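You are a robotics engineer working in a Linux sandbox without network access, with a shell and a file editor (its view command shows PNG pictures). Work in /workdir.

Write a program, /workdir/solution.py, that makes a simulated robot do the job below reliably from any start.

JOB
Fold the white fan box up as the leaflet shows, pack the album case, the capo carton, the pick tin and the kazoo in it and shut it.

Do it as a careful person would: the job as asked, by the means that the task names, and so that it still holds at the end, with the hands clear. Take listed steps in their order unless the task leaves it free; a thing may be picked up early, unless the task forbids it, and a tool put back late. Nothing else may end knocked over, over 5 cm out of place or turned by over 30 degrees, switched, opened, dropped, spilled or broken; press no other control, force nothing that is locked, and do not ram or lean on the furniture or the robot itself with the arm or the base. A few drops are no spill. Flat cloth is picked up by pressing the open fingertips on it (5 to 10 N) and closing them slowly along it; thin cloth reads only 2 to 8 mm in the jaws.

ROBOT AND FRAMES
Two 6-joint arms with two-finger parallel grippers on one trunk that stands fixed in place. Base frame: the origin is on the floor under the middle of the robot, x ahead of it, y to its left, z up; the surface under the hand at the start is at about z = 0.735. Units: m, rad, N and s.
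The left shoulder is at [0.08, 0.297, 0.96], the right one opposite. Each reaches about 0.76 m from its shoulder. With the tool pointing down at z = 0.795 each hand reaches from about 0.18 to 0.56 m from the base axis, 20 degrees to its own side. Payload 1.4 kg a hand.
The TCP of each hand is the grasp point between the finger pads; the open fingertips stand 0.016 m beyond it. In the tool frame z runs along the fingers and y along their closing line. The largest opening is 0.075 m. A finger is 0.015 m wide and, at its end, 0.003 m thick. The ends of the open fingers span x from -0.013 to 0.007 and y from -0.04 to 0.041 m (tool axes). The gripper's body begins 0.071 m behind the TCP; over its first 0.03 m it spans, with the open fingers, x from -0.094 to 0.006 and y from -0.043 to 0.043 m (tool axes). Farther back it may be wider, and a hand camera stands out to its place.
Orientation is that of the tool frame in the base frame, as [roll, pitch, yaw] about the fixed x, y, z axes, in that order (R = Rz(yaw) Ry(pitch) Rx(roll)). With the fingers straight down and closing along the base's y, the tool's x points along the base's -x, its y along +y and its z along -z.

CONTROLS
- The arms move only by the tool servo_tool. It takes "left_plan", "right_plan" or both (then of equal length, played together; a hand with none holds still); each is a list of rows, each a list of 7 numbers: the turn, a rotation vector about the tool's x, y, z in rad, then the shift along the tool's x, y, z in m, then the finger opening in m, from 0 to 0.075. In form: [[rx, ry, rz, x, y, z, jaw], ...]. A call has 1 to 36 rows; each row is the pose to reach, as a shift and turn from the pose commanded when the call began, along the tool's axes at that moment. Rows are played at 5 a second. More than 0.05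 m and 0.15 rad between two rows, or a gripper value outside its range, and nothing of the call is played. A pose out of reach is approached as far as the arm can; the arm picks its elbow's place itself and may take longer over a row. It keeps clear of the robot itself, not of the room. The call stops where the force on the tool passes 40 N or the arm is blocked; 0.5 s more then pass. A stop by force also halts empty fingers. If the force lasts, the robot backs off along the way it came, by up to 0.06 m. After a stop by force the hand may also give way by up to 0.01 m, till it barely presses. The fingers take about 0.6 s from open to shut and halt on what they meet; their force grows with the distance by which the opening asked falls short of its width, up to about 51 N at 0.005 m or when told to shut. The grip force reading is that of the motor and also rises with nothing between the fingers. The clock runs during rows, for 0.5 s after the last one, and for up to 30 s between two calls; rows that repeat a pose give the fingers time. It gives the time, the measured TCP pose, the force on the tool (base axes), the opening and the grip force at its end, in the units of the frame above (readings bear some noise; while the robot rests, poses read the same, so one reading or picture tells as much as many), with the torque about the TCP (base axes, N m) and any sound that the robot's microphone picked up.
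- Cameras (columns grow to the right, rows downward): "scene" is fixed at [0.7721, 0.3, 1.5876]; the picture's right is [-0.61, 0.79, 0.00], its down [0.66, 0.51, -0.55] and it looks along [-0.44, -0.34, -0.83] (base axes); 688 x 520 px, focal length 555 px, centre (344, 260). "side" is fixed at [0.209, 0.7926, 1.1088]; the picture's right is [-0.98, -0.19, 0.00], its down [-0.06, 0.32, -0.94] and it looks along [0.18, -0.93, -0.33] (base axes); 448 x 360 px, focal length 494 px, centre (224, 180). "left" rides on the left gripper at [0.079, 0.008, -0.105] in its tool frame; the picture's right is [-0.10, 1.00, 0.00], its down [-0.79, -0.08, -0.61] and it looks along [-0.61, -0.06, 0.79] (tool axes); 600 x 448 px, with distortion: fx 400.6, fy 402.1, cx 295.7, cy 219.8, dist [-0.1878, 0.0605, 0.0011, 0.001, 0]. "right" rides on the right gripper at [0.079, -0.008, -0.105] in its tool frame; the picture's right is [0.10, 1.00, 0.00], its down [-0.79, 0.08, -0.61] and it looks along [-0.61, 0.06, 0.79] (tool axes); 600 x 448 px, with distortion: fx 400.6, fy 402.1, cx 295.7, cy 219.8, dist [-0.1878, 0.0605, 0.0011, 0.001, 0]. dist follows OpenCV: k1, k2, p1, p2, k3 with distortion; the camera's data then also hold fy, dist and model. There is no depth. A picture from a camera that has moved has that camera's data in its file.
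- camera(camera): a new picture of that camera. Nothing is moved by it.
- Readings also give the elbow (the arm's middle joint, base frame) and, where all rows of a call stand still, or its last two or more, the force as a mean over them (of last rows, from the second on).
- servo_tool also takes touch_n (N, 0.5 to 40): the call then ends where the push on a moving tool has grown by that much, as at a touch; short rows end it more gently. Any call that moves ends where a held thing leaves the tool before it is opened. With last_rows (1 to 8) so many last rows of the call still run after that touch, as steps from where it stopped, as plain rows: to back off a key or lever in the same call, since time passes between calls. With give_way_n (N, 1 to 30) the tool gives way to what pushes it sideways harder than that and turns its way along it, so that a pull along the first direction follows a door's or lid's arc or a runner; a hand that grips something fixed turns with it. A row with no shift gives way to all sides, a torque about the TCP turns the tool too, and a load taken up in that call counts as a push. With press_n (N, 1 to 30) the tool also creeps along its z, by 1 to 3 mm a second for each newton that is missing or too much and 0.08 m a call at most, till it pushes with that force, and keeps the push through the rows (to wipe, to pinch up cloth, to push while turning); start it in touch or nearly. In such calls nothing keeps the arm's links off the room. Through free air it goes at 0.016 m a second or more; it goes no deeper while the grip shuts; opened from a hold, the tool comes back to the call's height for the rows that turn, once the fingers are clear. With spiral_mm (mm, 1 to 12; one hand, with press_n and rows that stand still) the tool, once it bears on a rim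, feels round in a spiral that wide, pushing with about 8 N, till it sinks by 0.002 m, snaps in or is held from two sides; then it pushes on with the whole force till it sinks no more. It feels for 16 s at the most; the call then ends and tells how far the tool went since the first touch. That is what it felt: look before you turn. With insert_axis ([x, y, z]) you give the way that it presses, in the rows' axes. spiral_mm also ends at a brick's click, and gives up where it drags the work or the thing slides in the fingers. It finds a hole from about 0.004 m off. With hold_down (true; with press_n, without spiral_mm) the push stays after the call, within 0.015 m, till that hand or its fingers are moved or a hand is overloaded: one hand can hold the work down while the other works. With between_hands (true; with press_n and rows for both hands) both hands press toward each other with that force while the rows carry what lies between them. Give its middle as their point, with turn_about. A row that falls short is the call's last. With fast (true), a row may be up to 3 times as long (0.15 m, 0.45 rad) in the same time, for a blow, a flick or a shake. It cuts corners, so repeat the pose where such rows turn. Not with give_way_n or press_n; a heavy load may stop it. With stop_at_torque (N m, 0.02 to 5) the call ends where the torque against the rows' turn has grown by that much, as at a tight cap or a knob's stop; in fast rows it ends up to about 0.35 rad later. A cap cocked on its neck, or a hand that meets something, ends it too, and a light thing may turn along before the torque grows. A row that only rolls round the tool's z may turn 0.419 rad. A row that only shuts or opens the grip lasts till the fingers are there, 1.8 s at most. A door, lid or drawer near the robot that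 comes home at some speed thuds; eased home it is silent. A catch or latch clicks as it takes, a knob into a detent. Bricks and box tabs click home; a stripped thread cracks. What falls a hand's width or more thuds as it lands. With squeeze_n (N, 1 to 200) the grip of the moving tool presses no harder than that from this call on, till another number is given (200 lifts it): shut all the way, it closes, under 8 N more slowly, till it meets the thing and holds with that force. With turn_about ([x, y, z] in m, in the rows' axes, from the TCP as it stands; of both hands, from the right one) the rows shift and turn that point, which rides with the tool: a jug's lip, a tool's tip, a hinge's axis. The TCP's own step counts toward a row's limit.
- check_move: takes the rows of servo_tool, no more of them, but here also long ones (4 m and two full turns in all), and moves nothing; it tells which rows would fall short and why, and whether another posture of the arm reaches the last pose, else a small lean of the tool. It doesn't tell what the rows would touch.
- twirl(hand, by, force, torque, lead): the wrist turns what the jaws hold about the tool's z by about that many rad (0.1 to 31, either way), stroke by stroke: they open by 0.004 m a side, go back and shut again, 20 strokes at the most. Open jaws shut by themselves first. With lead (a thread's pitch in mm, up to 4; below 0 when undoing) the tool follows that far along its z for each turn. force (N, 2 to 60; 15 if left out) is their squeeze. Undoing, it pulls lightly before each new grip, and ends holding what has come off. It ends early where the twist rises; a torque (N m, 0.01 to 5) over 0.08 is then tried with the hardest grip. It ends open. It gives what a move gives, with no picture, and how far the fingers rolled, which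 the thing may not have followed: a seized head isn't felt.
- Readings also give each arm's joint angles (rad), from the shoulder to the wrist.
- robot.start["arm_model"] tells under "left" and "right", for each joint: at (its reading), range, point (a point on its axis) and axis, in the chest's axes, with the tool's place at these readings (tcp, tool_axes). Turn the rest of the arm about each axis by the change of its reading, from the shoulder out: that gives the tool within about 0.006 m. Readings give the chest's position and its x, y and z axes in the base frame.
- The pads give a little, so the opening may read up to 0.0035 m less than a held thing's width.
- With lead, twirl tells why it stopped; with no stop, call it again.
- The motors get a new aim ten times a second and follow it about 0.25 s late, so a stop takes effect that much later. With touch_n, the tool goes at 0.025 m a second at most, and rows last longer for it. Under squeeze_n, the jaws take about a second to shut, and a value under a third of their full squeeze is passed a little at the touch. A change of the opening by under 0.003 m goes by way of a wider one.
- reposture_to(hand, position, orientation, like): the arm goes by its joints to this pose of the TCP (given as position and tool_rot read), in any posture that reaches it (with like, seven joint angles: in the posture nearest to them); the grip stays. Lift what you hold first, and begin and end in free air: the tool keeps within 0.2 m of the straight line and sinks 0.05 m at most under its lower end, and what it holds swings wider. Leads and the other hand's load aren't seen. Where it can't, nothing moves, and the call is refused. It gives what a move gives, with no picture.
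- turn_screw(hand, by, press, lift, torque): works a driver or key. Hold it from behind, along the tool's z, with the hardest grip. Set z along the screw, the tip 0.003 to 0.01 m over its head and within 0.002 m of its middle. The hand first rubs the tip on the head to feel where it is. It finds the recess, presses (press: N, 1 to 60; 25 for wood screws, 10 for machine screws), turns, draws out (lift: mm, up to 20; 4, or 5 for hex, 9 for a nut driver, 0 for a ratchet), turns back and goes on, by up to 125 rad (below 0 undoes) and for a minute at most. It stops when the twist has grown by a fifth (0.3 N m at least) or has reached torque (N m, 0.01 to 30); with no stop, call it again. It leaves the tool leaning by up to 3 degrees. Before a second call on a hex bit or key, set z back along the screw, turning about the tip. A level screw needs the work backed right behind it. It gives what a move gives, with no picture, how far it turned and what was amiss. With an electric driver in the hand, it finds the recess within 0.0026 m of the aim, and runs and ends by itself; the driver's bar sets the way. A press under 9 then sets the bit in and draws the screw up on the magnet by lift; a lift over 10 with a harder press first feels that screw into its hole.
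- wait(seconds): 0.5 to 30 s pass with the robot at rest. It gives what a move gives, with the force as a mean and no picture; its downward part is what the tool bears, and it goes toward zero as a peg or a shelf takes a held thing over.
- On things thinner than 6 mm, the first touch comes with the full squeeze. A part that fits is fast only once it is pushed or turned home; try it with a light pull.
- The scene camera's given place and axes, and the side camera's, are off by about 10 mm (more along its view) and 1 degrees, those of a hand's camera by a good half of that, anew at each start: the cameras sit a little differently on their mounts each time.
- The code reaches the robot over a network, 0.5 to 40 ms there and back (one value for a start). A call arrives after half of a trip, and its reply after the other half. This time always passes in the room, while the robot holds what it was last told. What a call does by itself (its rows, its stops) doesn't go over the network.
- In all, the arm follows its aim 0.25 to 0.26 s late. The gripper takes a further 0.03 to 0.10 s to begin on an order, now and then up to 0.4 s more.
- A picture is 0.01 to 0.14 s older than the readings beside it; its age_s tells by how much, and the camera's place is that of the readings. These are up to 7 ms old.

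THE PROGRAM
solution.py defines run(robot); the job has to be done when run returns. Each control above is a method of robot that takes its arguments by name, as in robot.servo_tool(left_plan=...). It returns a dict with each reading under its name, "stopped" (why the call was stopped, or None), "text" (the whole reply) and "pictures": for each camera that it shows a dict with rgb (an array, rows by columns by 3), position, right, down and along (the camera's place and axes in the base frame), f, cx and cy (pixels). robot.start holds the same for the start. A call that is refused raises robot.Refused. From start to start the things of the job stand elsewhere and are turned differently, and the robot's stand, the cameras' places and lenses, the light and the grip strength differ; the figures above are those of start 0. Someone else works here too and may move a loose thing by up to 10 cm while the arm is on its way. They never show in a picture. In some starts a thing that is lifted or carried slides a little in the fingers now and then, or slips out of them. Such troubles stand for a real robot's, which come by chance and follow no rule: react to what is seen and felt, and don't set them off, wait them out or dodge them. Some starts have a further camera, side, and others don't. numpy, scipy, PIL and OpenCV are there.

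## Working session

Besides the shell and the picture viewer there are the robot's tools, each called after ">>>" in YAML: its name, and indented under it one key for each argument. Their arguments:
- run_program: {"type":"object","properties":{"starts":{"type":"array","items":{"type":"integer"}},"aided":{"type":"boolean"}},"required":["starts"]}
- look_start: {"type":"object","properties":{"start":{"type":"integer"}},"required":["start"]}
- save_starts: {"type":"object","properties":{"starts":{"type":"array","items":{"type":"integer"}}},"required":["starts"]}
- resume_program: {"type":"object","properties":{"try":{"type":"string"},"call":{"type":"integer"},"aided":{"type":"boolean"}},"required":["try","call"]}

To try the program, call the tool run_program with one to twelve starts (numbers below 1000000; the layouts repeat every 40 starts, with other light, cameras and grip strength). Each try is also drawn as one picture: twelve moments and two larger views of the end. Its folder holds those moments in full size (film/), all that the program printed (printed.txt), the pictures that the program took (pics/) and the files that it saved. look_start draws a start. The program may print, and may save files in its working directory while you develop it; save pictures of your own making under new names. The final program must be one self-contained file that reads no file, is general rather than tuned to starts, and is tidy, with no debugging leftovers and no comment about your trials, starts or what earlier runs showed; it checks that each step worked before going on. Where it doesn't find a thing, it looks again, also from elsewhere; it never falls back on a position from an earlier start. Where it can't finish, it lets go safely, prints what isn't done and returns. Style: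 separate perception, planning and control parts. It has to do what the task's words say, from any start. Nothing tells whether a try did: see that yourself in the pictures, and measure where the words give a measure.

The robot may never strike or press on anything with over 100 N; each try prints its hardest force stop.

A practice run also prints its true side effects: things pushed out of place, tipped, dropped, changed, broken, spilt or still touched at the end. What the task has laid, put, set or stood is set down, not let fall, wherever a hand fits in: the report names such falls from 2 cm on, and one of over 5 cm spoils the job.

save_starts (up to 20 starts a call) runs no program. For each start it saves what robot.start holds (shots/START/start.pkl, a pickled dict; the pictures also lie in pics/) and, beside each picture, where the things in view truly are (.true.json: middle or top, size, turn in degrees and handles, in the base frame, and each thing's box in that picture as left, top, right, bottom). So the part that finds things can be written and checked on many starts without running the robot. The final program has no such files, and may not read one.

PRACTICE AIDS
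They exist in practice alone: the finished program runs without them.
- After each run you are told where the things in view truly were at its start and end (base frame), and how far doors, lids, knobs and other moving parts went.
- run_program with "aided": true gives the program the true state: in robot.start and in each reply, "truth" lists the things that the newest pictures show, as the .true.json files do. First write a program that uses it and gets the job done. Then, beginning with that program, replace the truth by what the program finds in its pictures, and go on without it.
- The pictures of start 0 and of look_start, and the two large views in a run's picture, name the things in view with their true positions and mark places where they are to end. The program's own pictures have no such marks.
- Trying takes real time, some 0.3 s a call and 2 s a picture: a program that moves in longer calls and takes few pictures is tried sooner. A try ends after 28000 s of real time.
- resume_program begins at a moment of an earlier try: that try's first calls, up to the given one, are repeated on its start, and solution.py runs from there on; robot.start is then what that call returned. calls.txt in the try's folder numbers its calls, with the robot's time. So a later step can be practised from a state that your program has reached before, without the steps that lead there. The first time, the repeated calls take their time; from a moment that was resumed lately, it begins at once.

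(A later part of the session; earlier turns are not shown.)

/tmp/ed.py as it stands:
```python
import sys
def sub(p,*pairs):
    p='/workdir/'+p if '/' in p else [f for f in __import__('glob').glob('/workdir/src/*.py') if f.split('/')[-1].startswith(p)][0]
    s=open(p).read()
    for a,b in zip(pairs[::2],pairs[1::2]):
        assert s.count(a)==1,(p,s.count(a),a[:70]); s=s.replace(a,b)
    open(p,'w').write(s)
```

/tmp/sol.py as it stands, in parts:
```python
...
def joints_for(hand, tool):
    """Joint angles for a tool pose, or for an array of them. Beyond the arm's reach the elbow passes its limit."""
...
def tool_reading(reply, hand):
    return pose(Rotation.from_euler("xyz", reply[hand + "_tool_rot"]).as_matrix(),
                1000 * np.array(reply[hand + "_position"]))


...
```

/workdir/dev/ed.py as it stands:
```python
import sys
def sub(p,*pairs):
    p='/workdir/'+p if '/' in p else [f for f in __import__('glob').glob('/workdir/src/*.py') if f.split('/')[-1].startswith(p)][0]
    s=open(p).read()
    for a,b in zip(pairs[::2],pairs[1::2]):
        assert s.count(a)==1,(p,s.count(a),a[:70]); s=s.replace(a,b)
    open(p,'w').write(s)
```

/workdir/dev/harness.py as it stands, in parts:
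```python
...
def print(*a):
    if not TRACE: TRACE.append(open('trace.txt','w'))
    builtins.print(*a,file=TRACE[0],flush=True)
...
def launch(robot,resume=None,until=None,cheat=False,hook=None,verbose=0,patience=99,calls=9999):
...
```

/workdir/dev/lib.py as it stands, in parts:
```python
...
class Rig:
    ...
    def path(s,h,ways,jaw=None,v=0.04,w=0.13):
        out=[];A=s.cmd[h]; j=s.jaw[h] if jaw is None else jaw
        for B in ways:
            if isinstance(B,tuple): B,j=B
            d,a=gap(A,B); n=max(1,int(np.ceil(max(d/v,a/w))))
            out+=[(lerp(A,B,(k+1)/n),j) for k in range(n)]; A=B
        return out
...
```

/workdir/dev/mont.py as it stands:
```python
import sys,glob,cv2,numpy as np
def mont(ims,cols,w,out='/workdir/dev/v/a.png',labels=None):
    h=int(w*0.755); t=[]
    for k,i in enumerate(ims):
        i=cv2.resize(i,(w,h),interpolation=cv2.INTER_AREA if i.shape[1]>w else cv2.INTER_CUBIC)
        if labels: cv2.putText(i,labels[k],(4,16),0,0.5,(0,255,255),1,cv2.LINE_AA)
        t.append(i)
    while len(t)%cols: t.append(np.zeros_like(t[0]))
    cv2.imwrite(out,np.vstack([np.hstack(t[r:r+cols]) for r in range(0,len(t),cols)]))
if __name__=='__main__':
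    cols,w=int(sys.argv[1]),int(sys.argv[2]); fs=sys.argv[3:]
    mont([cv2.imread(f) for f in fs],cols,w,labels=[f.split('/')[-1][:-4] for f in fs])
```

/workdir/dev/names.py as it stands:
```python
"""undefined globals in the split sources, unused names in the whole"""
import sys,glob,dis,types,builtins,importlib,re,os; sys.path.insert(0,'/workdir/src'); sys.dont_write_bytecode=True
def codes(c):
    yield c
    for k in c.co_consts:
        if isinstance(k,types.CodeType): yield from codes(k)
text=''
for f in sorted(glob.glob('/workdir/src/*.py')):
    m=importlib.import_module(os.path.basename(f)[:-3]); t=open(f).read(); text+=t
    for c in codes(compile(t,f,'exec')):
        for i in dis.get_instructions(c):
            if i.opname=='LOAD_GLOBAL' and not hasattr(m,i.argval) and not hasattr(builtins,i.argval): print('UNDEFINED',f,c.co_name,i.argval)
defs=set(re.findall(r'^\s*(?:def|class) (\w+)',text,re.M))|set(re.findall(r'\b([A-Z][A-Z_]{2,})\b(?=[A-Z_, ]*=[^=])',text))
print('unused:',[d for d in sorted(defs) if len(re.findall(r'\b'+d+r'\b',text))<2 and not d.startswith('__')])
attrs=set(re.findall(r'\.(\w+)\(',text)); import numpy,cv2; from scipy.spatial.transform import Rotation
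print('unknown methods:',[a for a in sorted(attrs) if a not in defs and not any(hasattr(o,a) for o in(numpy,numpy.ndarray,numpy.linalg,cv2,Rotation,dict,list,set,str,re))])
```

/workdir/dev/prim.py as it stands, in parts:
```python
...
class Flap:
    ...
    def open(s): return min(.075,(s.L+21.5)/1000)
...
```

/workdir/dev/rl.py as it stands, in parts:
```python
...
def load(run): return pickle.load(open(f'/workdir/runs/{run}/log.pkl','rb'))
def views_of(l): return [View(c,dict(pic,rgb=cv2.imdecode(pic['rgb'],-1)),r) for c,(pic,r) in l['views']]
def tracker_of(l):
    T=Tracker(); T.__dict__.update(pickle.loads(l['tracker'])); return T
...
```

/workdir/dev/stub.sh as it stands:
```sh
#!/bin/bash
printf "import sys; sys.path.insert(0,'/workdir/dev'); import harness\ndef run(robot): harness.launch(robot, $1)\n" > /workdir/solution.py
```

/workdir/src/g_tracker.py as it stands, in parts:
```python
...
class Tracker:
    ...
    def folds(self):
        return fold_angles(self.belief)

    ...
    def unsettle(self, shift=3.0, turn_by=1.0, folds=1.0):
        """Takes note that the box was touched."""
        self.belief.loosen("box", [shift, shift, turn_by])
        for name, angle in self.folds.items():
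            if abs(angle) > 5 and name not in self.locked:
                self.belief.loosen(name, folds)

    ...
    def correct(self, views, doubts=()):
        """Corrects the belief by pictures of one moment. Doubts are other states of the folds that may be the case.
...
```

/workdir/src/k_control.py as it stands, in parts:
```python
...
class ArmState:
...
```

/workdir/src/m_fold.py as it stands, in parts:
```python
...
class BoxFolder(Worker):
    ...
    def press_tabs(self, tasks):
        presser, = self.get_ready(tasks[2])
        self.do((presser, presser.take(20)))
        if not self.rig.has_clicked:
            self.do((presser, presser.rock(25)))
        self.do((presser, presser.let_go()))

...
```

>>> resume_program:
  try: "098_start14"
  call: 168
  aided: true

```text
start 14: the program ran to its end; ended at 542 s after 33 calls; force stops 0; side effects: none; picture: runs/099_start14/film.png
truly, at the start (base frame, m): white fan box middle [0.475, -0.268, 0.736], turned 155.0 degrees; album case middle [0.405, 0.062, 0.754], turned -89.0 degrees; white fan box inside top [0.474, -0.269, 0.738], turned 155.0 degrees; capo carton middle [0.481, 0.065, 0.755], turned -86.0 degrees; pick tin middle [0.327, 0.059, 0.753], turned -92.0 degrees; kazoo middle [0.551, 0.068, 0.756], turned -92.0 degrees; white fan box right side middle [0.368, -0.217, 0.736], turned to 0.0 degrees (shut 90.0, open 0.0); white fan box right back ear middle [0.322, -0.314, 0.736], turned to 0.0 degrees (shut 90.0, open 0.0); white fan box right front ear middle [0.414, -0.12, 0.736], turned to -0.0 degrees (shut 90.0, open 0.0); white fan box back wall middle [0.428, -0.365, 0.736], turned to -0.0 degrees (shut 90.0, open 0.0); white fan box right lid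 wing middle [0.285, -0.415, 0.736], turned to 0.0 degrees (shut 90.0, open 0.0); white fan box front wall middle [0.521, -0.17, 0.736], turned to -0.0 degrees (shut 90.0, open 0.0); white fan box wall top middle [0.534, -0.143, 0.736], turned to -0.0 degrees (shut 90.0, open 0.0); white fan box lid middle [0.384, -0.458, 0.736], turned to 0.0 degrees (shut 90.0, open 0.0); white fan box inner wall middle [0.546, -0.116, 0.736], turned to -0.0 degrees (shut 90.0, open 0.0); white fan box left side middle [0.581, -0.318, 0.736], turned to 0.0 degrees (shut 90.0, open 0.0)
truly, at the end (base frame, m): white fan box middle [0.38, -0.227, 0.736], turned 179.0 degrees; album case middle [0.405, 0.062, 0.754], turned -89.0 degrees; white fan box inside top [0.38, -0.228, 0.738], turned 179.0 degrees; capo carton middle [0.481, 0.065, 0.755], turned -86.0 degrees; pick tin middle [0.327, 0.059, 0.753], turned -92.0 degrees; kazoo middle [0.551, 0.068, 0.756], turned -92.0 degrees; white fan box wall top middle [0.382, -0.148, 0.79], turned to 81.3 degrees (shut 90.0, open 0.0); white fan box inner wall middle [0.381, -0.152, 0.764], turned to 97.8 degrees (shut 90.0, open 0.0); white fan box front wall middle [0.382, -0.145, 0.763], turned to 89.5 degrees (shut 90.0, open 0.0); white fan box right side middle [0.288, -0.224, 0.763], turned to 88.9 degrees (shut 90.0, open 0.0); white fan box right back ear middle [0.314, -0.308, 0.764], turned to 80.5 degrees (shut 90.0, open 0.0); white fan box left front ear middle [0.444, -0.15, 0.764], turned to 89.6 degrees (shut 90.0, open 0.0); white fan box right front ear middle [0.319, -0.147, 0.764], turned to 89.6 degrees (shut 90.0, open 0.0); white fan box left side middle [0.472, -0.229, 0.763], turned to 88.9 degrees (shut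 90.0, open 0.0); white fan box back wall middle [0.377, -0.335, 0.736], turned to 0.0 degrees (shut 90.0, open 0.0); white fan box left back ear middle [0.44, -0.309, 0.764], turned to 84.7 degrees (shut 90.0, open 0.0)
truly, parts that move: white fan box right side turns from 90 (shut) to 0 (open) degrees: 0 at the start, 0 to 128.9 on the way, 88.9 at the end; white fan box right back ear turns from 90 (shut) to 0 (open) degrees: 0 at the start, -1.4 to 138.2 on the way, 80.5 at the end; white fan box right front ear turns from 90 (shut) to 0 (open) degrees: -0 at the start, -0 to 143.7 on the way, 89.6 at the end; white fan box back wall turns from 90 (shut) to 0 (open) degrees: -0 at the start, -1.2 to 1.1 on the way, 0 at the end; white fan box right lid wing turns from 90 (shut) to 0 (open) degrees: 0 at the start, 0 to 0.5 on the way, 0.4 at the end; white fan box front wall turns from 90 (shut) to 0 (open) degrees: -0 at the start, -1.2 to 90.2 on the way, 89.5 at the end; white fan box wall top turns from 90 (shut) to 0 (open) degrees: -0 at the start, -0.2 to 98.5 on the way, 81.3 at the end; white fan box lid turns from 90 (shut) to 0 (open) degrees: 0 at the start, -0.2 to 0.7 on the way, -0 at the end
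```

```bash
cd /workdir; d=$(ls -d runs/*_start14 | tail -1); cat $d/trace.txt | cut -c1-160
```

```text
inner wall @168 t461
  carry to [ 370. -220.    0.]
 [171] r box [ 420 -168  -31] e[-3.   6.6  0.2] FW=25/25 WT=52/57 FS=76/76 ffe=82/82 fbe=84/85 NS=77/76 nfe=85/84 nbe=82/81
 [175] r box [ 368 -220    0] e[-3.6  3.4  0.6] 
   Roller-l(f-1 l26) WallHolder-r(f-1 l33)
 [182] l box [ 370 -221   -1] e[-3.9  2.3  0.4] IW=-3/1 NS=77/81
  [186] ['roll_inner_wall:196'] stopped in row 19 (left hand): the held thing left the tool; the commanded pose is now the measured one
  [188] ['roll_inner_wall:198'] stopped in row 12 (left hand): the held thing left the tool; the commanded pose is now the measured one
  [193] ['seat_tabs:212'] stopped in row 5 (left hand): the held thing left the tool; the commanded pose is now the measured one
  [196] ['seat_tabs:212'] heard: click, click
  [196] ['seat_tabs:212'] stopped in row 4 (left hand): the held thing left the tool; the commanded pose is now the measured one
 [201] l+r box [ 377 -225   -1] e[-3.3  2.4  0.1] FW=90/90 WT=75/81 IW=103/98 FS=88/89 ffe=88/90 NS=88/89
end @ 201
```

```bash
cd /workdir; cat > dev/mkstate.py <<'E'
"""mkstate.py run call step : checkpoint at any call (hands must be in free air) -> /workdir/dev/state.pkl"""
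import sys,pickle; sys.path[:0]=['/workdir/src','/workdir/dev']
from rl import *
run,n,step=sys.argv[1],int(sys.argv[2]),sys.argv[3]
L=load(run); st=pickle.load(open(f'/workdir/runs/{run}/{step}.pkl','rb'))
l=[x for x in L['looks'] if x['n']<=n and 'good' not in x][-1]; T=tracker_of(l); T.correct(views_of(l),l['doubts'])
c=[c for c in L['calls'] if c['n']==n][0]; T.belief.mean[:]=c['belief']; T.unsettle(4,1.5)
st['tracker']=dict(T.__dict__); st['n']=n; st['readings']=c['r']; st['th']=l['th']
st['arms']={h:ArmState(tool_reading(c['r'],h),joints_for(h,tool_reading(c['r'],h)),min(WIDEST,1000*c['r'][h+'_width']),in_step=False) for h in HANDS}
pickle.dump(st,open('/workdir/dev/state.pkl','wb')); print(T.belief['box'],{k:round(v) for k,v in T.folds.items()})
E
python dev/mkstate.py 098_start14 220 inner_wall; cat > solution.py <<'E'
import sys; sys.path.insert(0,'/workdir/dev'); import harness
def hook(job,J,P):
    job.press_tabs(job.planner.stages['inner wall']); harness.print('clicked',job.rig.has_clicked)
def run(robot): harness.launch(robot, resume='/workdir/dev/state.pkl', patience=4, until='back wall', hook=hook)
E
```

```text
[ 369.2 -221.3   -1.3] {'base': 0, 'front wall': 89, 'wall top': 77, 'inner wall': 102, 'back wall': 0, 'lid': 0, 'flap': 0, 'far wall': 88, 'far front ear': 87, 'far back ear': 82, 'far wing': 0, 'near wall': 88, 'near front ear': 87, 'near back ear': 82, 'near wing': 0}
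```

>>> resume_program:
  try: "098_start14"
  call: 220
  aided: true

```text
start 14: the program ran to its end; ended at 592 s after 4 calls; force stops 0; side effects: none; picture: runs/100_start14/film.png
truly, at the start (base frame, m): white fan box middle [0.475, -0.268, 0.736], turned 155.0 degrees; album case middle [0.405, 0.062, 0.754], turned -89.0 degrees; white fan box inside top [0.474, -0.269, 0.738], turned 155.0 degrees; capo carton middle [0.481, 0.065, 0.755], turned -86.0 degrees; pick tin middle [0.327, 0.059, 0.753], turned -92.0 degrees; kazoo middle [0.551, 0.068, 0.756], turned -92.0 degrees; white fan box right side middle [0.368, -0.217, 0.736], turned to 0.0 degrees (shut 90.0, open 0.0); white fan box right back ear middle [0.322, -0.314, 0.736], turned to 0.0 degrees (shut 90.0, open 0.0); white fan box right front ear middle [0.414, -0.12, 0.736], turned to -0.0 degrees (shut 90.0, open 0.0); white fan box back wall middle [0.428, -0.365, 0.736], turned to -0.0 degrees (shut 90.0, open 0.0); white fan box right lid wing middle [0.285, -0.415, 0.736], turned to 0.0 degrees (shut 90.0, open 0.0); white fan box front wall middle [0.521, -0.17, 0.736], turned to -0.0 degrees (shut 90.0, open 0.0); white fan box wall top middle [0.534, -0.143, 0.736], turned to -0.0 degrees (shut 90.0, open 0.0); white fan box lid middle [0.384, -0.458, 0.736], turned to 0.0 degrees (shut 90.0, open 0.0); white fan box inner wall middle [0.546, -0.116, 0.736], turned to -0.0 degrees (shut 90.0, open 0.0); white fan box left side middle [0.581, -0.318, 0.736], turned to 0.0 degrees (shut 90.0, open 0.0)
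truly, at the end (base frame, m): white fan box middle [0.373, -0.228, 0.737], turned 178.0 degrees; album case middle [0.405, 0.062, 0.754], turned -89.0 degrees; white fan box inside top [0.373, -0.23, 0.738], turned 178.0 degrees; capo carton middle [0.481, 0.065, 0.755], turned -86.0 degrees; pick tin middle [0.327, 0.059, 0.753], turned -92.0 degrees; kazoo middle [0.551, 0.068, 0.756], turned -92.0 degrees; white fan box wall top middle [0.377, -0.15, 0.79], turned to 79.6 degrees (shut 90.0, open 0.0); white fan box front wall middle [0.377, -0.146, 0.763], turned to 89.6 degrees (shut 90.0, open 0.0); white fan box inner wall middle [0.376, -0.153, 0.765], turned to 99.5 degrees (shut 90.0, open 0.0); white fan box left front ear middle [0.439, -0.152, 0.764], turned to 89.6 degrees (shut 90.0, open 0.0); white fan box right front ear middle [0.314, -0.147, 0.764], turned to 89.6 degrees (shut 90.0, open 0.0); white fan box left side middle [0.465, -0.232, 0.763], turned to 88.7 degrees (shut 90.0, open 0.0); white fan box right side middle [0.281, -0.225, 0.763], turned to 88.7 degrees (shut 90.0, open 0.0); white fan box left back ear middle [0.433, -0.312, 0.764], turned to 84.5 degrees (shut 90.0, open 0.0); white fan box right back ear middle [0.307, -0.309, 0.764], turned to 80.3 degrees (shut 90.0, open 0.0); goods board middle [0.439, 0.064, 0.739], turned -88.0 degrees
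truly, parts that move: white fan box right side turns from 90 (shut) to 0 (open) degrees: 0 at the start, 0 to 92 on the way, 88.7 at the end; white fan box right back ear turns from 90 (shut) to 0 (open) degrees: 0 at the start, 0 to 81 on the way, 80.3 at the end; white fan box right front ear turns from 90 (shut) to 0 (open) degrees: -0 at the start, -0 to 90.8 on the way, 89.6 at the end; white fan box back wall turns from 90 (shut) to 0 (open) degrees: -0 at the start, -0.2 to 0.2 on the way, 0 at the end; white fan box right lid wing turns from 90 (shut) to 0 (open) degrees: 0 at the start, 0 to 0.4 on the way, 0.4 at the end; white fan box front wall turns from 90 (shut) to 0 (open) degrees: -0 at the start, -0 to 90.5 on the way, 89.6 at the end; white fan box wall top turns from 90 (shut) to 0 (open) degrees: -0 at the start, -0 to 86.8 on the way, 79.6 at the end; white fan box lid turns from 90 (shut) to 0 (open) degrees: 0 at the start, 0 to 0 on the way, 0 at the end
```

```bash
cd /workdir; d=$(ls -d runs/*_start14 | tail -1); cat $d/trace.txt | cut -c1-160; python dev/lc.py $(basename $d) 220 260 | cut -c1-200
```

```text
 [221] l box [ 369 -223   -1] e[-4.2  3.2  0.6] FW=89/90 WT=77/79 IW=102/100 FS=88/89 ffe=87/90 fbe=83/84 NS=88/89 nfe=87/90 nbe=82/80
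   TopPresser-l(f-1 l10)
  [223] ['press_tabs:223'] heard: click, click
clicked True
inner wall @224 t592
end @ 224
222 press_tabs:223 t585  L tip[  3.  97. 110.] aim[  4.  98. 111.] F[ 2. -0.  0.] w11.1 g0 R tip[ -94. -171.  250.] aim[ -94. -171.  250.] F[0. 1. 0.] w44.4 g0 | [ 373. -226.   -2.] e [-4.  3.  1.]  
223 press_tabs:223 t589  L tip[-2. 85. 42.] aim[ 6. 80. 52.] F[-1.  4. 23.] w12.2 g5 | [ 373. -227.   -2.] e [-4.  4.  1.]  
224 press_tabs:226 t592  L tip[  7.  95. 112.] aim[  6.  95. 112.] F[-0.  1. -1.] w11.1 g0 | [ 373. -228.   -2.] e [-4.  5.  1.]  
```

```bash
cd /workdir; PYTHONPATH=dev:$PYTHONPATH python - <<'E'
from ed import sub
sub('i_','''    """Holds the near wall while the other hand works on the front."""

''','''    """Holds the near wall while the other hand works on the front."""
    footing = [np.array([5 - SIDE_CREASE, -40, 0])]

''')
sub('j_','''13, 0.1 * abs(lean_u - 15))
                    for u in (-5, 30) for yaw''','''13, 0.1 * abs(lean_u - 15) + cost)
                    for u, cost in ((-5, 0), (9, 1), (30, 20)) for yaw''')
E
grep -n WALL_HEIGHT src/*.py; cat dev/dry2.py | head -60; nproc
```

```text
src/c_box.py:9:WALL_HEIGHT = 53.4
"""dry run: ideal robot, expectations come true"""
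import sys,pickle,time,traceback; sys.path[:0]=['/workdir/src','/workdir/dev']
import o_job as J
from o_job import *
from harness import describe
np.set_printoptions(precision=0,suppress=True,linewidth=200)
rooms=pickle.load(open('/workdir/dev/rooms.pkl','rb'))
class Fake:
    Refused=ValueError
    def __init__(s,k):
        s.start=pickle.load(open(f'/workdir/shots/{k}/start.pkl','rb')); s.n=0; s.warn={}
    def reply(s):
        r=dict(stopped=None,text='heard: click',time=0); s.n+=1
        for h in HANDS:
            a=s.job.rig.arms[h]; M=Posture(h,a.joints).tool
            r.update({h+'_position':M[:3,3]/1000,h+'_tool_rot':Rotation.from_matrix(M[:3,:3]).as_euler('xyz'),h+'_width':s.width(h,a)/1000,h+'_grip_force':40})
        return r
    def width(s,h,a):
        f=[x.name for x in traceback.extract_stack()]
        return max(a.jaw,70) if 'lift_flat' in f else 50 if 'overfold' in f else max(a.jaw,2.4)
    def servo_tool(s,**k):
        rig=s.job.rig; where=[x.name for x in traceback.extract_stack() if x.filename.endswith(('m_fold.py','n_pack.py','l_worker.py'))and x.name not in('do',)][-1]
        Q={}
        for h in HANDS:
            if h+'_plan' in k:
                rows=np.array(k[h+'_plan']); assert len(rows)<=36 and np.isfinite(rows).all()
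                M=np.array([s.cmd[h]@pose(rotation(r[:3]),r[3:6]*1000) for r in rows]); 
                for A,B in zip([s.cmd[h],*M],M): d,a=separation(A,B); assert d<50 and a<8.59,(d,a)
                s.cmd[h]=M[-1]; Q[h]=joints_for(h,M)
        n=len(next(iter(Q.values())))
        P={h:Posture(h,Q[h] if h in Q else np.tile(joints_for(h,s.cmd[h]),(n,1))) for h in HANDS}
        for key,v,lim in [('arms',arm_distance(P['left'],P['right']).min(),12)]+[(w+h[0],v,l) for h in Q for w,v,l in(('plate',body_distance(P[h].tool).min(),8),('reach',reach_margin(Q[h]).min(),-4))]:
            if v<lim: s.warn[where+':'+key]=min(round(v),s.warn.get(where+':'+key,99))
        return s.reply()
    def wait(s,**k): return s.reply()
    def reposture_to(s,hand,position,orientation):
        M=pose(Rotation.from_euler('xyz',orientation).as_matrix(),np.array(position)*1000); s.__dict__.setdefault('cmd',{})[hand]=M; s.job.rig.arms[hand].joints=joints_for(hand,M); return s.reply()
import json,glob
def TR(k):
    o=[]
    for f in glob.glob(f'/workdir/shots/{k}/**/*scene*.true.json',recursive=True): d=json.load(open(f)); o+=d if isinstance(d,list) else d.get('things',d.get('truth'))
    return o
def dry(k,verbose):
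    F=Fake(k); job=Job(F); F.job=job; room,tr=rooms[k]; out=[]; t=time.time(); pics=[0]
    def view(c): pics[0]+=1
    job.rig.view=view; job.tracker.correct=lambda v,d=():True; job.tracker.fit_fingers=lambda v:None
    def find(*sp): job.tracker.belief.reset('box',tr,1)
    job.find_box=find
    def mr(v): job.planner.room=room
    job.map_room=mr
    carry=job.carry
    def carried(g): r=carry(g); out.append('>%.0f,%.0f,%.0f'%tuple(job.tracker.belief['box'])); return r
    job.carry=carried; ins=job.insist
    def step(n,s,tr_):
        if n in GOODS:
            job.make_room(n,[job.planner.stages[o][0] for o in list(GOODS)[list(GOODS).index(n):]]); t=[t for t in TR(k) if t['name']==n]
            p=t and job.planner.plan_handling(GOODS[n],pose(turn(Z,t[0]['yaw']+90),(*np.array(t[0]['centre'][:2])*1e3,744))); out.append('|'+n[0]+':'+(' '.join(describe(x)[8:] for x in p) if p else 'NONE' if t else '?')); return
        if n=='contents': return
        out.append('|'+''.join(w[0] for w in n.split())); ins(n,s,tr_)
    job.insist=step; gr=job.get_ready
2
```

```bash
cd /workdir; sed -i '/^WALL_HEIGHT = /d' src/c_box.py; sed -i 's/job.tracker.fit_fingers=lambda v:None/job.tracker.gauge=lambda v:True/' dev/dry2.py; (timeout 550 python dev/dry2.py 0 35 19 2 36 > /tmp/a.txt 2>&1 &  timeout 550 python dev/dry2.py 0 38 11 27 12 > /tmp/b.txt 2>&1; wait); cat /tmp/a.txt /tmp/b.txt | cut -c1-520
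```

```text
35 e340 by195 [ 555. -207.  -29.] |fw >471,-120,-29 |nw |nbe |fbe |ffe >445,-120,20 |nfe |fw |wt >470,-95,-10 |iw |bw |nw >520,-20,-20 |fw |f |t >395,-20,10 |a:l(f-1 l15 t0) l(f-1 l15 t0) |c:l(f-1 l22 t6) l(f-1 l22 t0) |p:l(f-1 l15 t0) l(f-1 l15 t0) |k:l(f-1 l15 t24) l(f-1 l15 t0) |l {} calls 223 pics 104 t54
19 e340 by92 [ 471. -325.   -7.] |fw >422,-270,-7 |nw >444,-320,-7 >444,-320,-7 >444,-320,-7 >444,-320,-7 >445,-220,-7 >445,-220,-7 Bender-r(f1 l-10) 1 |nbe |fbe |ffe >470,-320,30 |nfe |fw >470,-295,0 |wt >445,-170,-10 |iw |bw |nw >395,-120,20 |fw |f |t |a:l(f-1 l29 t0) l(f-1 l29 t0) |c:l(f-1 l22 t12) l(f-1 l22 t0) |p:l(f-1 l29 t0) l(f-1 l29 t0) |k:l(f-1 l29 t30) l(f-1 l29 t0) |l >395,-120,0 {'go_to:arms': 3} calls 239 pics 111 t48
2 e340 by220 [ 492. -147.   33.] |nw >445,-320,33 |fw |nbe |fbe >395,-120,0 |ffe |nfe |fw >470,-170,-10 |wt |iw |bw |nw >545,-20,-30 |fw |f |t >395,-20,10 |a:l(f-1 l15 t0) l(f-1 l15 t0) |c:l(f-1 l15 t6) l(f-1 l15 t0) |p:l(f-1 l15 t0) l(f-1 l15 t0) |k:l(f-1 l15 t24) l(f-1 l15 t0) |l {} calls 222 pics 103 t55
36 e290 by170 [ 423. -185.  -24.] |fw |nw |nbe >420,-170,10 |fbe |ffe |nfe |fw |wt >395,-120,10 |iw |bw |nw |fw |f |t |a:l(f-1 l29 t0) l(f-1 l29 t6) |c:l(f-1 l15 t0) l(f-1 l15 t0) |p:l(f-1 l29 t0) l(f-1 l29 t0) |k:l(f-1 l29 t12) l(f-1 l29 t6) |l {} calls 209 pics 97 t49
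38 e190 by76 [ 382. -326.    6.] |fw |nw |nbe |fbe |ffe >370,-320,-10 |nfe |fw |wt >420,-170,-30 |iw |bw |nw >370,-170,10 |fw |f |t |a:l(f-1 l29 t0) l(f-1 l29 t12) |c:l(f-1 l8 t0) l(f-1 l8 t-6) |p:l(f-1 l29 t0) l(f-1 l29 t0) |k:l(f-1 l29 t0) l(f-1 l29 t12) |l {'pinch:plater': 4, 'raise_front_wall:plater': -3} calls 215 pics 101 t36
11 e140 by270 [350. -82.  19.] |fw |nw |nbe >420,-145,10 |fbe |ffe |nfe |fw |wt >470,-20,-20 |iw |bw |nw |fw |f |t |a:l(f-1 l22 t0) l(f-1 l22 t6) |c:l(f-1 l15 t0) l(f-1 l15 t0) |p:l(f1 l8 t-12) l(f-1 l8 t0) |k:l(f-1 l15 t0) l(f-1 l15 t18) |l {'lift_further:plater': 4} calls 207 pics 95 t82
27 e240 by70 [ 404. -273.    0.] |fw |nw |nbe |fbe |ffe |nfe |fw |wt >420,-170,-20 |iw |bw |nw >370,-170,10 |fw |f |t |a:l(f-1 l29 t0) l(f-1 l29 t12) |c:l(f-1 l8 t0) l(f-1 l8 t-6) |p:l(f-1 l29 t0) l(f-1 l29 t0) |k:l(f-1 l29 t6) l(f-1 l29 t12) |l {} calls 211 pics 100 t28
12 e240 by87 [ 397. -303.  -26.] |fw |nw |nbe >420,-295,-0 |fbe |ffe |nfe |fw |wt >420,-195,-20 |iw |bw |nw >370,-120,20 |fw |f |t |a:l(f-1 l29 t0) l(f-1 l29 t0) |c:l(f-1 l8 t0) l(f-1 l8 t0) |p:l(f-1 l22 t0) l(f-1 l22 t0) |k:l(f-1 l29 t6) l(f-1 l29 t0) |l >395,-120,-0 {} calls 218 pics 102 t50
```

```bash
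cd /workdir; python dev/names.py; dev/stub.sh "patience=3, calls=900"
```

```text
unused: ['run']
unknown methods: ['camera', 'default_rng', 'group', 'product', 'reposture_to', 'servo_tool', 'standard_normal']
```

>>> run_program:
  starts: [12,35,38,15,26,27,28,30,39,19]
  aided: true

```text
start 12: the program ran to its end; ended at 604 s after 254 calls; force stops 1, the hardest at 40 N; side effects: none; picture: runs/101_start12/film.png
truly, at the start (base frame, m): white fan box middle [0.397, -0.303, 0.736], turned 154.0 degrees; album case middle [0.405, 0.09, 0.754], turned -93.0 degrees; white fan box inside top [0.397, -0.305, 0.738], turned 154.0 degrees; capo carton middle [0.481, 0.087, 0.755], turned -90.0 degrees; pick tin middle [0.327, 0.093, 0.753], turned -97.0 degrees; kazoo middle [0.551, 0.085, 0.756], turned -96.0 degrees; white fan box right side middle [0.291, -0.251, 0.736], turned to 0.0 degrees (shut 90.0, open 0.0); white fan box right front ear middle [0.339, -0.155, 0.736], turned to -0.0 degrees (shut 90.0, open 0.0); white fan box front wall middle [0.445, -0.206, 0.736], turned to -0.0 degrees (shut 90.0, open 0.0); white fan box right back ear middle [0.244, -0.348, 0.736], turned to 0.0 degrees (shut 90.0, open 0.0); white fan box wall top middle [0.458, -0.179, 0.736], turned to -0.0 degrees (shut 90.0, open 0.0); white fan box inner wall middle [0.471, -0.153, 0.736], turned to -0.0 degrees (shut 90.0, open 0.0); white fan box back wall middle [0.35, -0.401, 0.736], turned to -0.0 degrees (shut 90.0, open 0.0); white fan box left side middle [0.504, -0.355, 0.736], turned to -0.0 degrees (shut 90.0, open 0.0); white fan box left front ear middle [0.551, -0.259, 0.736], turned to -0.0 degrees (shut 90.0, open 0.0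); white fan box right lid wing middle [0.207, -0.449, 0.736], turned to 0.0 degrees (shut 90.0, open 0.0)
truly, at the end (base frame, m): white fan box middle [0.37, -0.192, 0.775], turned -177.0 degrees; album case middle [0.405, 0.09, 0.754], turned -93.0 degrees; white fan box inside top [0.37, -0.194, 0.776], turned -177.0 degrees; capo carton middle [0.481, 0.087, 0.755], turned -90.0 degrees; pick tin middle [0.327, 0.093, 0.753], turned -97.0 degrees; kazoo middle [0.551, 0.085, 0.756], turned -96.0 degrees; white fan box lid middle [0.38, -0.393, 0.737], turned to -0.4 degrees (shut 90.0, open 0.0); white fan box right lid wing middle [0.273, -0.402, 0.737], turned to 0.3 degrees (shut 90.0, open 0.0); white fan box lid flap middle [0.385, -0.492, 0.737], turned to 0.3 degrees (shut 90.0, open 0.0); white fan box back wall middle [0.375, -0.291, 0.737], turned to 28.5 degrees (shut 90.0, open 0.0); white fan box right back ear middle [0.311, -0.28, 0.76], turned to 82.8 degrees (shut 90.0, open 0.0); white fan box wall top middle [0.368, -0.148, 0.859], turned to 82.1 degrees (shut 90.0, open 0.0); white fan box left lid wing middle [0.487, -0.392, 0.737], turned to 1.0 degrees (shut 90.0, open 0.0); white fan box left back ear middle [0.437, -0.272, 0.761], turned to 86.8 degrees (shut 90.0, open 0.0); white fan box inner wall middle [0.367, -0.14, 0.835], turned to 97.1 degrees (shut 90.0, open 0.0); white fan box front wall middle [0.367, -0.133, 0.837], turned to 89.5 degrees (shut 90.0, open 0.0)
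truly, parts that move: white fan box right side turns from 90 (shut) to 0 (open) degrees: 0 at the start, 0 to 128.8 on the way, 88.8 at the end; white fan box right front ear turns from 90 (shut) to 0 (open) degrees: -0 at the start, -0 to 138.7 on the way, 89.8 at the end; white fan box front wall turns from 90 (shut) to 0 (open) degrees: -0 at the start, -0.7 to 90.5 on the way, 89.5 at the end; white fan box right back ear turns from 90 (shut) to 0 (open) degrees: 0 at the start, -0.3 to 140.1 on the way, 82.8 at the end; white fan box wall top turns from 90 (shut) to 0 (open) degrees: -0 at the start, -0.2 to 103.4 on the way, 82.1 at the end; white fan box inner wall turns from 90 (shut) to 0 (open) degrees: -0 at the start, -0 to 98.9 on the way, 97.1 at the end; white fan box back wall turns from 90 (shut) to 0 (open) degrees: -0 at the start, -1.4 to 82.7 on the way, 28.5 at the end; white fan box left side turns from 90 (shut) to 0 (open) degrees: -0 at the start, -0 to 131.6 on the way, 88.8 at the end

start 35: the program ran to its end; ended at 634 s after 253 calls; force stops 0; side effects: none; picture: runs/101_start35/film.png
truly, at the start (base frame, m): white fan box middle [0.555, -0.207, 0.736], turned 151.0 degrees; album case middle [0.509, 0.191, 0.754], turned -85.0 degrees; white fan box inside top [0.554, -0.208, 0.738], turned 151.0 degrees; capo carton middle [0.584, 0.199, 0.755], turned -82.0 degrees; pick tin middle [0.431, 0.181, 0.753], turned -88.0 degrees; kazoo middle [0.653, 0.208, 0.756], turned -87.0 degrees; white fan box right side middle [0.451, -0.15, 0.736], turned to 0.0 degrees (shut 90.0, open 0.0); goods board middle [0.542, 0.195, 0.739], turned -83.0 degrees; white fan box right back ear middle [0.4, -0.245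, 0.736], turned to 0.0 degrees (shut 90.0, open 0.0); white fan box right front ear middle [0.503, -0.056, 0.736], turned to -0.0 degrees (shut 90.0, open 0.0); white fan box right lid wing middle [0.358, -0.344, 0.736], turned to 0.0 degrees (shut 90.0, open 0.0); white fan box back wall middle [0.503, -0.302, 0.736], turned to -0.0 degrees (shut 90.0, open 0.0); white fan box front wall middle [0.607, -0.112, 0.736], turned to -0.0 degrees (shut 90.0, open 0.0); white fan box wall top middle [0.621, -0.086, 0.736], turned to -0.0 degrees (shut 90.0, open 0.0); white fan box lid middle [0.454, -0.392, 0.736], turned to 0.0 degrees (shut 90.0, open 0.0); white fan box inner wall middle [0.635, -0.06, 0.736], turned to -0.0 degrees (shut 90.0, open 0.0)
truly, at the end (base frame, m): white fan box middle [0.438, -0.171, 0.736], turned -168.0 degrees; album case middle [0.509, 0.191, 0.754], turned -85.0 degrees; white fan box inside top [0.438, -0.172, 0.738], turned -168.0 degrees; capo carton middle [0.584, 0.199, 0.755], turned -82.0 degrees; pick tin middle [0.431, 0.181, 0.753], turned -88.0 degrees; kazoo middle [0.653, 0.208, 0.756], turned -87.0 degrees; white fan box lid middle [0.481, -0.377, 0.742], turned to -0.8 degrees (shut 90.0, open 0.0); white fan box back wall middle [0.46, -0.277, 0.738], turned to 2.8 degrees (shut 90.0, open 0.0); white fan box right back ear middle [0.393, -0.267, 0.764], turned to 76.3 degrees (shut 90.0, open 0.0); white fan box wall top middle [0.422, -0.094, 0.79], turned to 80.7 degrees (shut 90.0, open 0.0); white fan box left back ear middle [0.516, -0.239, 0.764], turned to 81.0 degrees (shut 90.0, open 0.0); white fan box right lid wing middle [0.376, -0.402, 0.742], turned to 0.4 degrees (shut 90.0, open 0.0); white fan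 box left lid wing middle [0.586, -0.359, 0.742], turned to 0.8 degrees (shut 90.0, open 0.0); white fan box lid flap middle [0.5, -0.474, 0.745], turned to 0.1 degrees (shut 90.0, open 0.0); white fan box inner wall middle [0.423, -0.097, 0.764], turned to 98.4 degrees (shut 90.0, open 0.0); white fan box front wall middle [0.421, -0.09, 0.763], turned to 89.5 degrees (shut 90.0, open 0.0)
truly, parts that move: white fan box right side turns from 90 (shut) to 0 (open) degrees: 0 at the start, 0 to 129.9 on the way, 88.5 at the end; white fan box right back ear turns from 90 (shut) to 0 (open) degrees: 0 at the start, -0.9 to 130.4 on the way, 76.3 at the end; white fan box right front ear turns from 90 (shut) to 0 (open) degrees: -0 at the start, -1.4 to 138.7 on the way, 90.8 at the end; white fan box right lid wing turns from 90 (shut) to 0 (open) degrees: 0 at the start, 0 to 0.4 on the way, 0.4 at the end; white fan box back wall turns from 90 (shut) to 0 (open) degrees: -0 at the start, -0.9 to 13 on the way, 2.8 at the end; white fan box front wall turns from 90 (shut) to 0 (open) degrees: -0 at the start, -0.2 to 90.5 on the way, 89.5 at the end; white fan box wall top turns from 90 (shut) to 0 (open) degrees: -0 at the start, -0.2 to 108.3 on the way, 80.7 at the end; white fan box lid turns from 90 (shut) to 0 (open) degrees: 0 at the start, -0.8 to 0.4 on the way, -0.8 at the end

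start 38: the program ran to its end; ended at 1188 s after 498 calls; force stops 1, the hardest at 40 N; side effects: none; picture: runs/101_start38/film.png
truly, at the start (base frame, m): white fan box middle [0.382, -0.326, 0.736], turned -174.0 degrees; album case middle [0.358, 0.068, 0.754], turned -85.0 degrees; white fan box inside top [0.382, -0.328, 0.738], turned -174.0 degrees; capo carton middle [0.434, 0.076, 0.755], turned -82.0 degrees; pick tin middle [0.281, 0.06, 0.753], turned -89.0 degrees; kazoo middle [0.503, 0.083, 0.756], turned -88.0 degrees; white fan box front wall middle [0.371, -0.219, 0.736], turned to -0.0 degrees (shut 90.0, open 0.0); white fan box wall top middle [0.368, -0.189, 0.736], turned to -0.0 degrees (shut 90.0, open 0.0); white fan box inner wall middle [0.366, -0.16, 0.736], turned to -0.0 degrees (shut 90.0, open 0.0); white fan box right front ear middle [0.254, -0.231, 0.736], turned to -0.0 degrees (shut 90.0, open 0.0); white fan box right side middle [0.264, -0.338, 0.736], turned to 0.0 degrees (shut 90.0, open 0.0); white fan box left front ear middle [0.489, -0.208, 0.736], turned to -0.0 degrees (shut 90.0, open 0.0); white fan box left side middle [0.499, -0.315, 0.736], turned to 0.0 degrees (shut 90.0, open 0.0); white fan box back wall middle [0.392, -0.434, 0.736], turned to -0.0 degrees (shut 90.0, open 0.0); white fan box right back ear middle [0.275, -0.445, 0.736], turned to 0.0 degrees (shut 90.0, open 0.0); white fan box left back ear middle [0.51, -0.422, 0.736], turned to 0.0 degrees (shut 90.0, open 0.0)
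truly, at the end (base frame, m): white fan box middle [0.418, -0.073, 0.736], turned -171.0 degrees; album case middle [0.432, -0.11, 0.748], turned -80.0 degrees; white fan box inside top [0.419, -0.075, 0.738], turned -171.0 degrees; capo carton middle [0.373, -0.052, 0.749], turned 10.0 degrees; pick tin middle [0.381, -0.113, 0.747], turned -81.0 degrees; kazoo middle [0.473, -0.072, 0.75], turned -84.0 degrees; white fan box wall top middle [0.406, 0.004, 0.79], turned to 86.5 degrees (shut 90.0, open 0.0); white fan box inner wall middle [0.407, 0.001, 0.764], turned to 92.7 degrees (shut 90.0, open 0.0); white fan box front wall middle [0.406, 0.008, 0.763], turned to 89.5 degrees (shut 90.0, open 0.0); white fan box right back ear middle [0.37, -0.161, 0.762], turned to 87.5 degrees (shut 90.0, open 0.0); white fan box back wall middle [0.435, -0.175, 0.752], turned to 34.7 degrees (shut 90.0, open 0.0); white fan box left back ear middle [0.493, -0.143, 0.763], turned to 84.4 degrees (shut 90.0, open 0.0); white fan box right side middle [0.329, -0.088, 0.763], turned to 91.2 degrees (shut 90.0, open 0.0); white fan box left side middle [0.509, -0.059, 0.763], turned to 89.0 degrees (shut 90.0, open 0.0); white fan box lid middle [0.446, -0.244, 0.826], turned to 16.6 degrees (shut 90.0, open 0.0); goods board middle [0.391, 0.094, 0.739], turned -80.0 degrees
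truly, parts that move: white fan box front wall turns from 90 (shut) to 0 (open) degrees: -0 at the start, -1.3 to 90.5 on the way, 89.5 at the end; white fan box wall top turns from 90 (shut) to 0 (open) degrees: -0 at the start, -0.1 to 107.8 on the way, 86.5 at the end; white fan box inner wall turns from 90 (shut) to 0 (open) degrees: -0 at the start, -0 to 99.5 on the way, 92.7 at the end; white fan box right front ear turns from 90 (shut) to 0 (open) degrees: -0 at the start, -0 to 144.1 on the way, 89.6 at the end; white fan box right side turns from 90 (shut) to 0 (open) degrees: 0 at the start, 0 to 131 on the way, 91.2 at the end; white fan box left front ear turns from 90 (shut) to 0 (open) degrees: -0 at the start, -0.1 to 138.5 on the way, 89.6 at the end; white fan box left side turns from 90 (shut) to 0 (open) degrees: 0 at the start, 0 to 131.5 on the way, 89 at the end; white fan box back wall turns from 90 (shut) to 0 (open) degrees: -0 at the start, -0.3 to 90.5 on the way, 34.7 at the end
EXC Unfinished("the step with the lid didn't succeed") ['step:75', 'insist:38']

start 15: the program ran to its end; ended at 188 s after 76 calls; force stops 0; side effects: none; picture: runs/101_start15/film.png
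truly, at the start (base frame, m): white fan box middle [0.286, -0.248, 0.736], turned -178.0 degrees; album case middle [0.307, 0.141, 0.754], turned -90.0 degrees; white fan box inside top [0.286, -0.25, 0.738], turned -178.0 degrees; capo carton middle [0.383, 0.142, 0.755], turned -87.0 degrees; pick tin middle [0.229, 0.139, 0.753], turned -93.0 degrees; kazoo middle [0.453, 0.143, 0.756], turned -93.0 degrees; white fan box front wall middle [0.282, -0.14, 0.736], turned to -0.0 degrees (shut 90.0, open 0.0); white fan box wall top middle [0.281, -0.11, 0.736], turned to -0.0 degrees (shut 90.0, open 0.0); white fan box inner wall middle [0.28, -0.081, 0.736], turned to -0.0 degrees (shut 90.0, open 0.0); white fan box left front ear middle [0.4, -0.137, 0.736], turned to -0.0 degrees (shut 90.0, open 0.0); goods board middle [0.341, 0.141, 0.739], turned -89.0 degrees; white fan box right front ear middle [0.164, -0.145, 0.736], turned to -0.0 degrees (shut 90.0, open 0.0); white fan box left side middle [0.404, -0.244, 0.736], turned to 0.0 degrees (shut 90.0, open 0.0); white fan box right side middle [0.168, -0.252, 0.736], turned to 0.0 degrees (shut 90.0, open 0.0); white fan box back wall middle [0.29, -0.356, 0.736], turned to -0.0 degrees (shut 90.0, open 0.0); white fan box left back ear middle [0.408, -0.352, 0.736], turned to 0.0 degrees (shut 90.0, open 0.0)
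truly, at the end (base frame, m): white fan box middle [0.286, -0.248, 0.736], turned -178.0 degrees; album case middle [0.307, 0.141, 0.754], turned -90.0 degrees; white fan box inside top [0.286, -0.25, 0.738], turned -178.0 degrees; capo carton middle [0.383, 0.142, 0.755], turned -87.0 degrees; pick tin middle [0.229, 0.139, 0.753], turned -93.0 degrees; kazoo middle [0.453, 0.143, 0.756], turned -93.0 degrees; white fan box back wall middle [0.29, -0.356, 0.736], turned to -0.0 degrees (shut 90.0, open 0.0); white fan box lid middle [0.293, -0.459, 0.736], turned to 0.0 degrees (shut 90.0, open 0.0); white fan box right back ear middle [0.172, -0.36, 0.736], turned to 0.0 degrees (shut 90.0, open 0.0); white fan box right lid wing middle [0.186, -0.466, 0.736], turned to 0.0 degrees (shut 90.0, open 0.0); white fan box right front ear middle [0.164, -0.145, 0.736], turned to -0.0 degrees (shut 90.0, open 0.0); white fan box left back ear middle [0.408, -0.352, 0.736], turned to 0.0 degrees (shut 90.0, open 0.0); white fan box left lid wing middle [0.401, -0.459, 0.736], turned to 0.0 degrees (shut 90.0, open 0.0); white fan box lid flap middle [0.296, -0.558, 0.736], turned to 0.0 degrees (shut 90.0, open 0.0); white fan box right side middle [0.168, -0.252, 0.736], turned to 0.0 degrees (shut 90.0, open 0.0); white fan box left side middle [0.404, -0.244, 0.736], turned to 0.0 degrees (shut 90.0, open 0.0)
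truly, parts that move: white fan box front wall turns from 90 (shut) to 0 (open) degrees: -0 at the start, -0 to -0 on the way, -0 at the end; white fan box wall top turns from 90 (shut) to 0 (open) degrees: -0 at the start, -0 to -0 on the way, -0 at the end; white fan box inner wall turns from 90 (shut) to 0 (open) degrees: -0 at the start, -0 to -0 on the way, -0 at the end; white fan box left front ear turns from 90 (shut) to 0 (open) degrees: -0 at the start, -0 to -0 on the way, -0 at the end; white fan box right front ear turns from 90 (shut) to 0 (open) degrees: -0 at the start, -0 to -0 on the way, -0 at the end; white fan box left side turns from 90 (shut) to 0 (open) degrees: 0 at the start, 0 to 0 on the way, 0 at the end; white fan box right side turns from 90 (shut) to 0 (open) degrees: 0 at the start, 0 to 0 on the way, 0 at the end; white fan box back wall turns from 90 (shut) to 0 (open) degrees: -0 at the start, -0 to -0 on the way, -0 at the end
EXC Unfinished("the blank can't be measured") ['survey:182']

start 26: the program ran to its end; ended at 1123 s after 474 calls; force stops 1, the hardest at 40 N; side effects: none; picture: runs/101_start26/film.png
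truly, at the start (base frame, m): white fan box middle [0.32, -0.114, 0.736], turned 172.0 degrees; album case middle [0.306, 0.22, 0.754], turned -91.0 degrees; white fan box inside top [0.32, -0.116, 0.738], turned 172.0 degrees; capo carton middle [0.382, 0.22, 0.755], turned -88.0 degrees; pick tin middle [0.228, 0.22, 0.753], turned -94.0 degrees; kazoo middle [0.452, 0.22, 0.756], turned -94.0 degrees; white fan box right front ear middle [0.218, 0.008, 0.736], turned to -0.0 degrees (shut 90.0, open 0.0); white fan box right side middle [0.203, -0.098, 0.736], turned to 0.0 degrees (shut 90.0, open 0.0); white fan box front wall middle [0.335, -0.007, 0.736], turned to -0.0 degrees (shut 90.0, open 0.0); white fan box wall top middle [0.339, 0.023, 0.736], turned to -0.0 degrees (shut 90.0, open 0.0); white fan box inner wall middle [0.343, 0.052, 0.736], turned to -0.0 degrees (shut 90.0, open 0.0); white fan box right back ear middle [0.189, -0.205, 0.736], turned to 0.0 degrees (shut 90.0, open 0.0); white fan box back wall middle [0.305, -0.222, 0.736], turned to -0.0 degrees (shut 90.0, open 0.0); goods board middle [0.34, 0.22, 0.739], turned -90.0 degrees; white fan box left front ear middle [0.452, -0.024, 0.736], turned to -0.0 degrees (shut 90.0, open 0.0); white fan box left side middle [0.437, -0.13, 0.736], turned to 0.0 degrees (shut 90.0, open 0.0)
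truly, at the end (base frame, m): white fan box middle [0.373, -0.029, 0.736], turned 170.0 degrees; album case middle [0.375, -0.074, 0.749], turned -101.0 degrees; white fan box inside top [0.373, -0.03, 0.738], turned 170.0 degrees; capo carton middle [0.352, 0.006, 0.749], turned -10.0 degrees; pick tin middle [0.225, 0.217, 0.753], turned -96.0 degrees; kazoo middle [0.452, 0.22, 0.756], turned -94.0 degrees; white fan box lid flap middle [0.327, -0.285, 0.857], turned to 67.6 degrees (shut 90.0, open 0.0); white fan box right front ear middle [0.325, 0.06, 0.763], turned to 89.6 degrees (shut 90.0, open 0.0); goods board middle [0.34, 0.22, 0.739], turned -90.0 degrees; white fan box wall top middle [0.387, 0.049, 0.79], turned to 78.6 degrees (shut 90.0, open 0.0); white fan box front wall middle [0.387, 0.052, 0.763], turned to 89.6 degrees (shut 90.0, open 0.0); white fan box inner wall middle [0.386, 0.045, 0.765], turned to 100.5 degrees (shut 90.0, open 0.0); white fan box right side middle [0.283, -0.012, 0.763], turned to 89.7 degrees (shut 90.0, open 0.0); white fan box right lid wing middle [0.254, -0.199, 0.818], turned to 89.5 degrees (shut 90.0, open 0.0); white fan box lid middle [0.338, -0.221, 0.799], turned to -0.9 degrees (shut 90.0, open 0.0); white fan box left front ear middle [0.449, 0.037, 0.764], turned to 89.6 degrees (shut 90.0, open 0.0)
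truly, parts that move: white fan box right front ear turns from 90 (shut) to 0 (open) degrees: -0 at the start, -0 to 132.5 on the way, 89.6 at the end; white fan box right side turns from 90 (shut) to 0 (open) degrees: 0 at the start, 0 to 129.9 on the way, 89.7 at the end; white fan box front wall turns from 90 (shut) to 0 (open) degrees: -0 at the start, -0.6 to 90.5 on the way, 89.6 at the end; white fan box wall top turns from 90 (shut) to 0 (open) degrees: -0 at the start, -0.2 to 107.6 on the way, 78.6 at the end; white fan box inner wall turns from 90 (shut) to 0 (open) degrees: -0 at the start, -0 to 101 on the way, 100.5 at the end; white fan box right back ear turns from 90 (shut) to 0 (open) degrees: 0 at the start, -0.4 to 139.3 on the way, 84.5 at the end; white fan box back wall turns from 90 (shut) to 0 (open) degrees: -0 at the start, -0.2 to 89.5 on the way, 29.1 at the end; white fan box left front ear turns from 90 (shut) to 0 (open) degrees: -0 at the start, -0.1 to 132.7 on the way, 89.6 at the end

start 27: the program ran to its end; ended at 1047 s after 423 calls; force stops 0; side effects: none; picture: runs/101_start27/film.png
truly, at the start (base frame, m): white fan box middle [0.404, -0.273, 0.736], turned 180.0 degrees; album case middle [0.406, 0.07, 0.754], turned -91.0 degrees; white fan box inside top [0.404, -0.274, 0.738], turned 180.0 degrees; capo carton middle [0.482, 0.07, 0.755], turned -88.0 degrees; pick tin middle [0.328, 0.07, 0.753], turned -95.0 degrees; kazoo middle [0.552, 0.07, 0.756], turned -94.0 degrees; white fan box front wall middle [0.404, -0.164, 0.736], turned to -0.0 degrees (shut 90.0, open 0.0); white fan box right front ear middle [0.286, -0.165, 0.736], turned to -0.0 degrees (shut 90.0, open 0.0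); white fan box wall top middle [0.404, -0.135, 0.736], turned to -0.0 degrees (shut 90.0, open 0.0); goods board middle [0.44, 0.07, 0.739], turned -90.0 degrees; white fan box right side middle [0.285, -0.272, 0.736], turned to 0.0 degrees (shut 90.0, open 0.0); white fan box inner wall middle [0.405, -0.105, 0.736], turned to -0.0 degrees (shut 90.0, open 0.0); white fan box left front ear middle [0.522, -0.166, 0.736], turned to -0.0 degrees (shut 90.0, open 0.0); white fan box left side middle [0.522, -0.273, 0.736], turned to 0.0 degrees (shut 90.0, open 0.0); white fan box right back ear middle [0.285, -0.38, 0.736], turned to 0.0 degrees (shut 90.0, open 0.0); white fan box back wall middle [0.403, -0.381, 0.736], turned to -0.0 degrees (shut 90.0, open 0.0)
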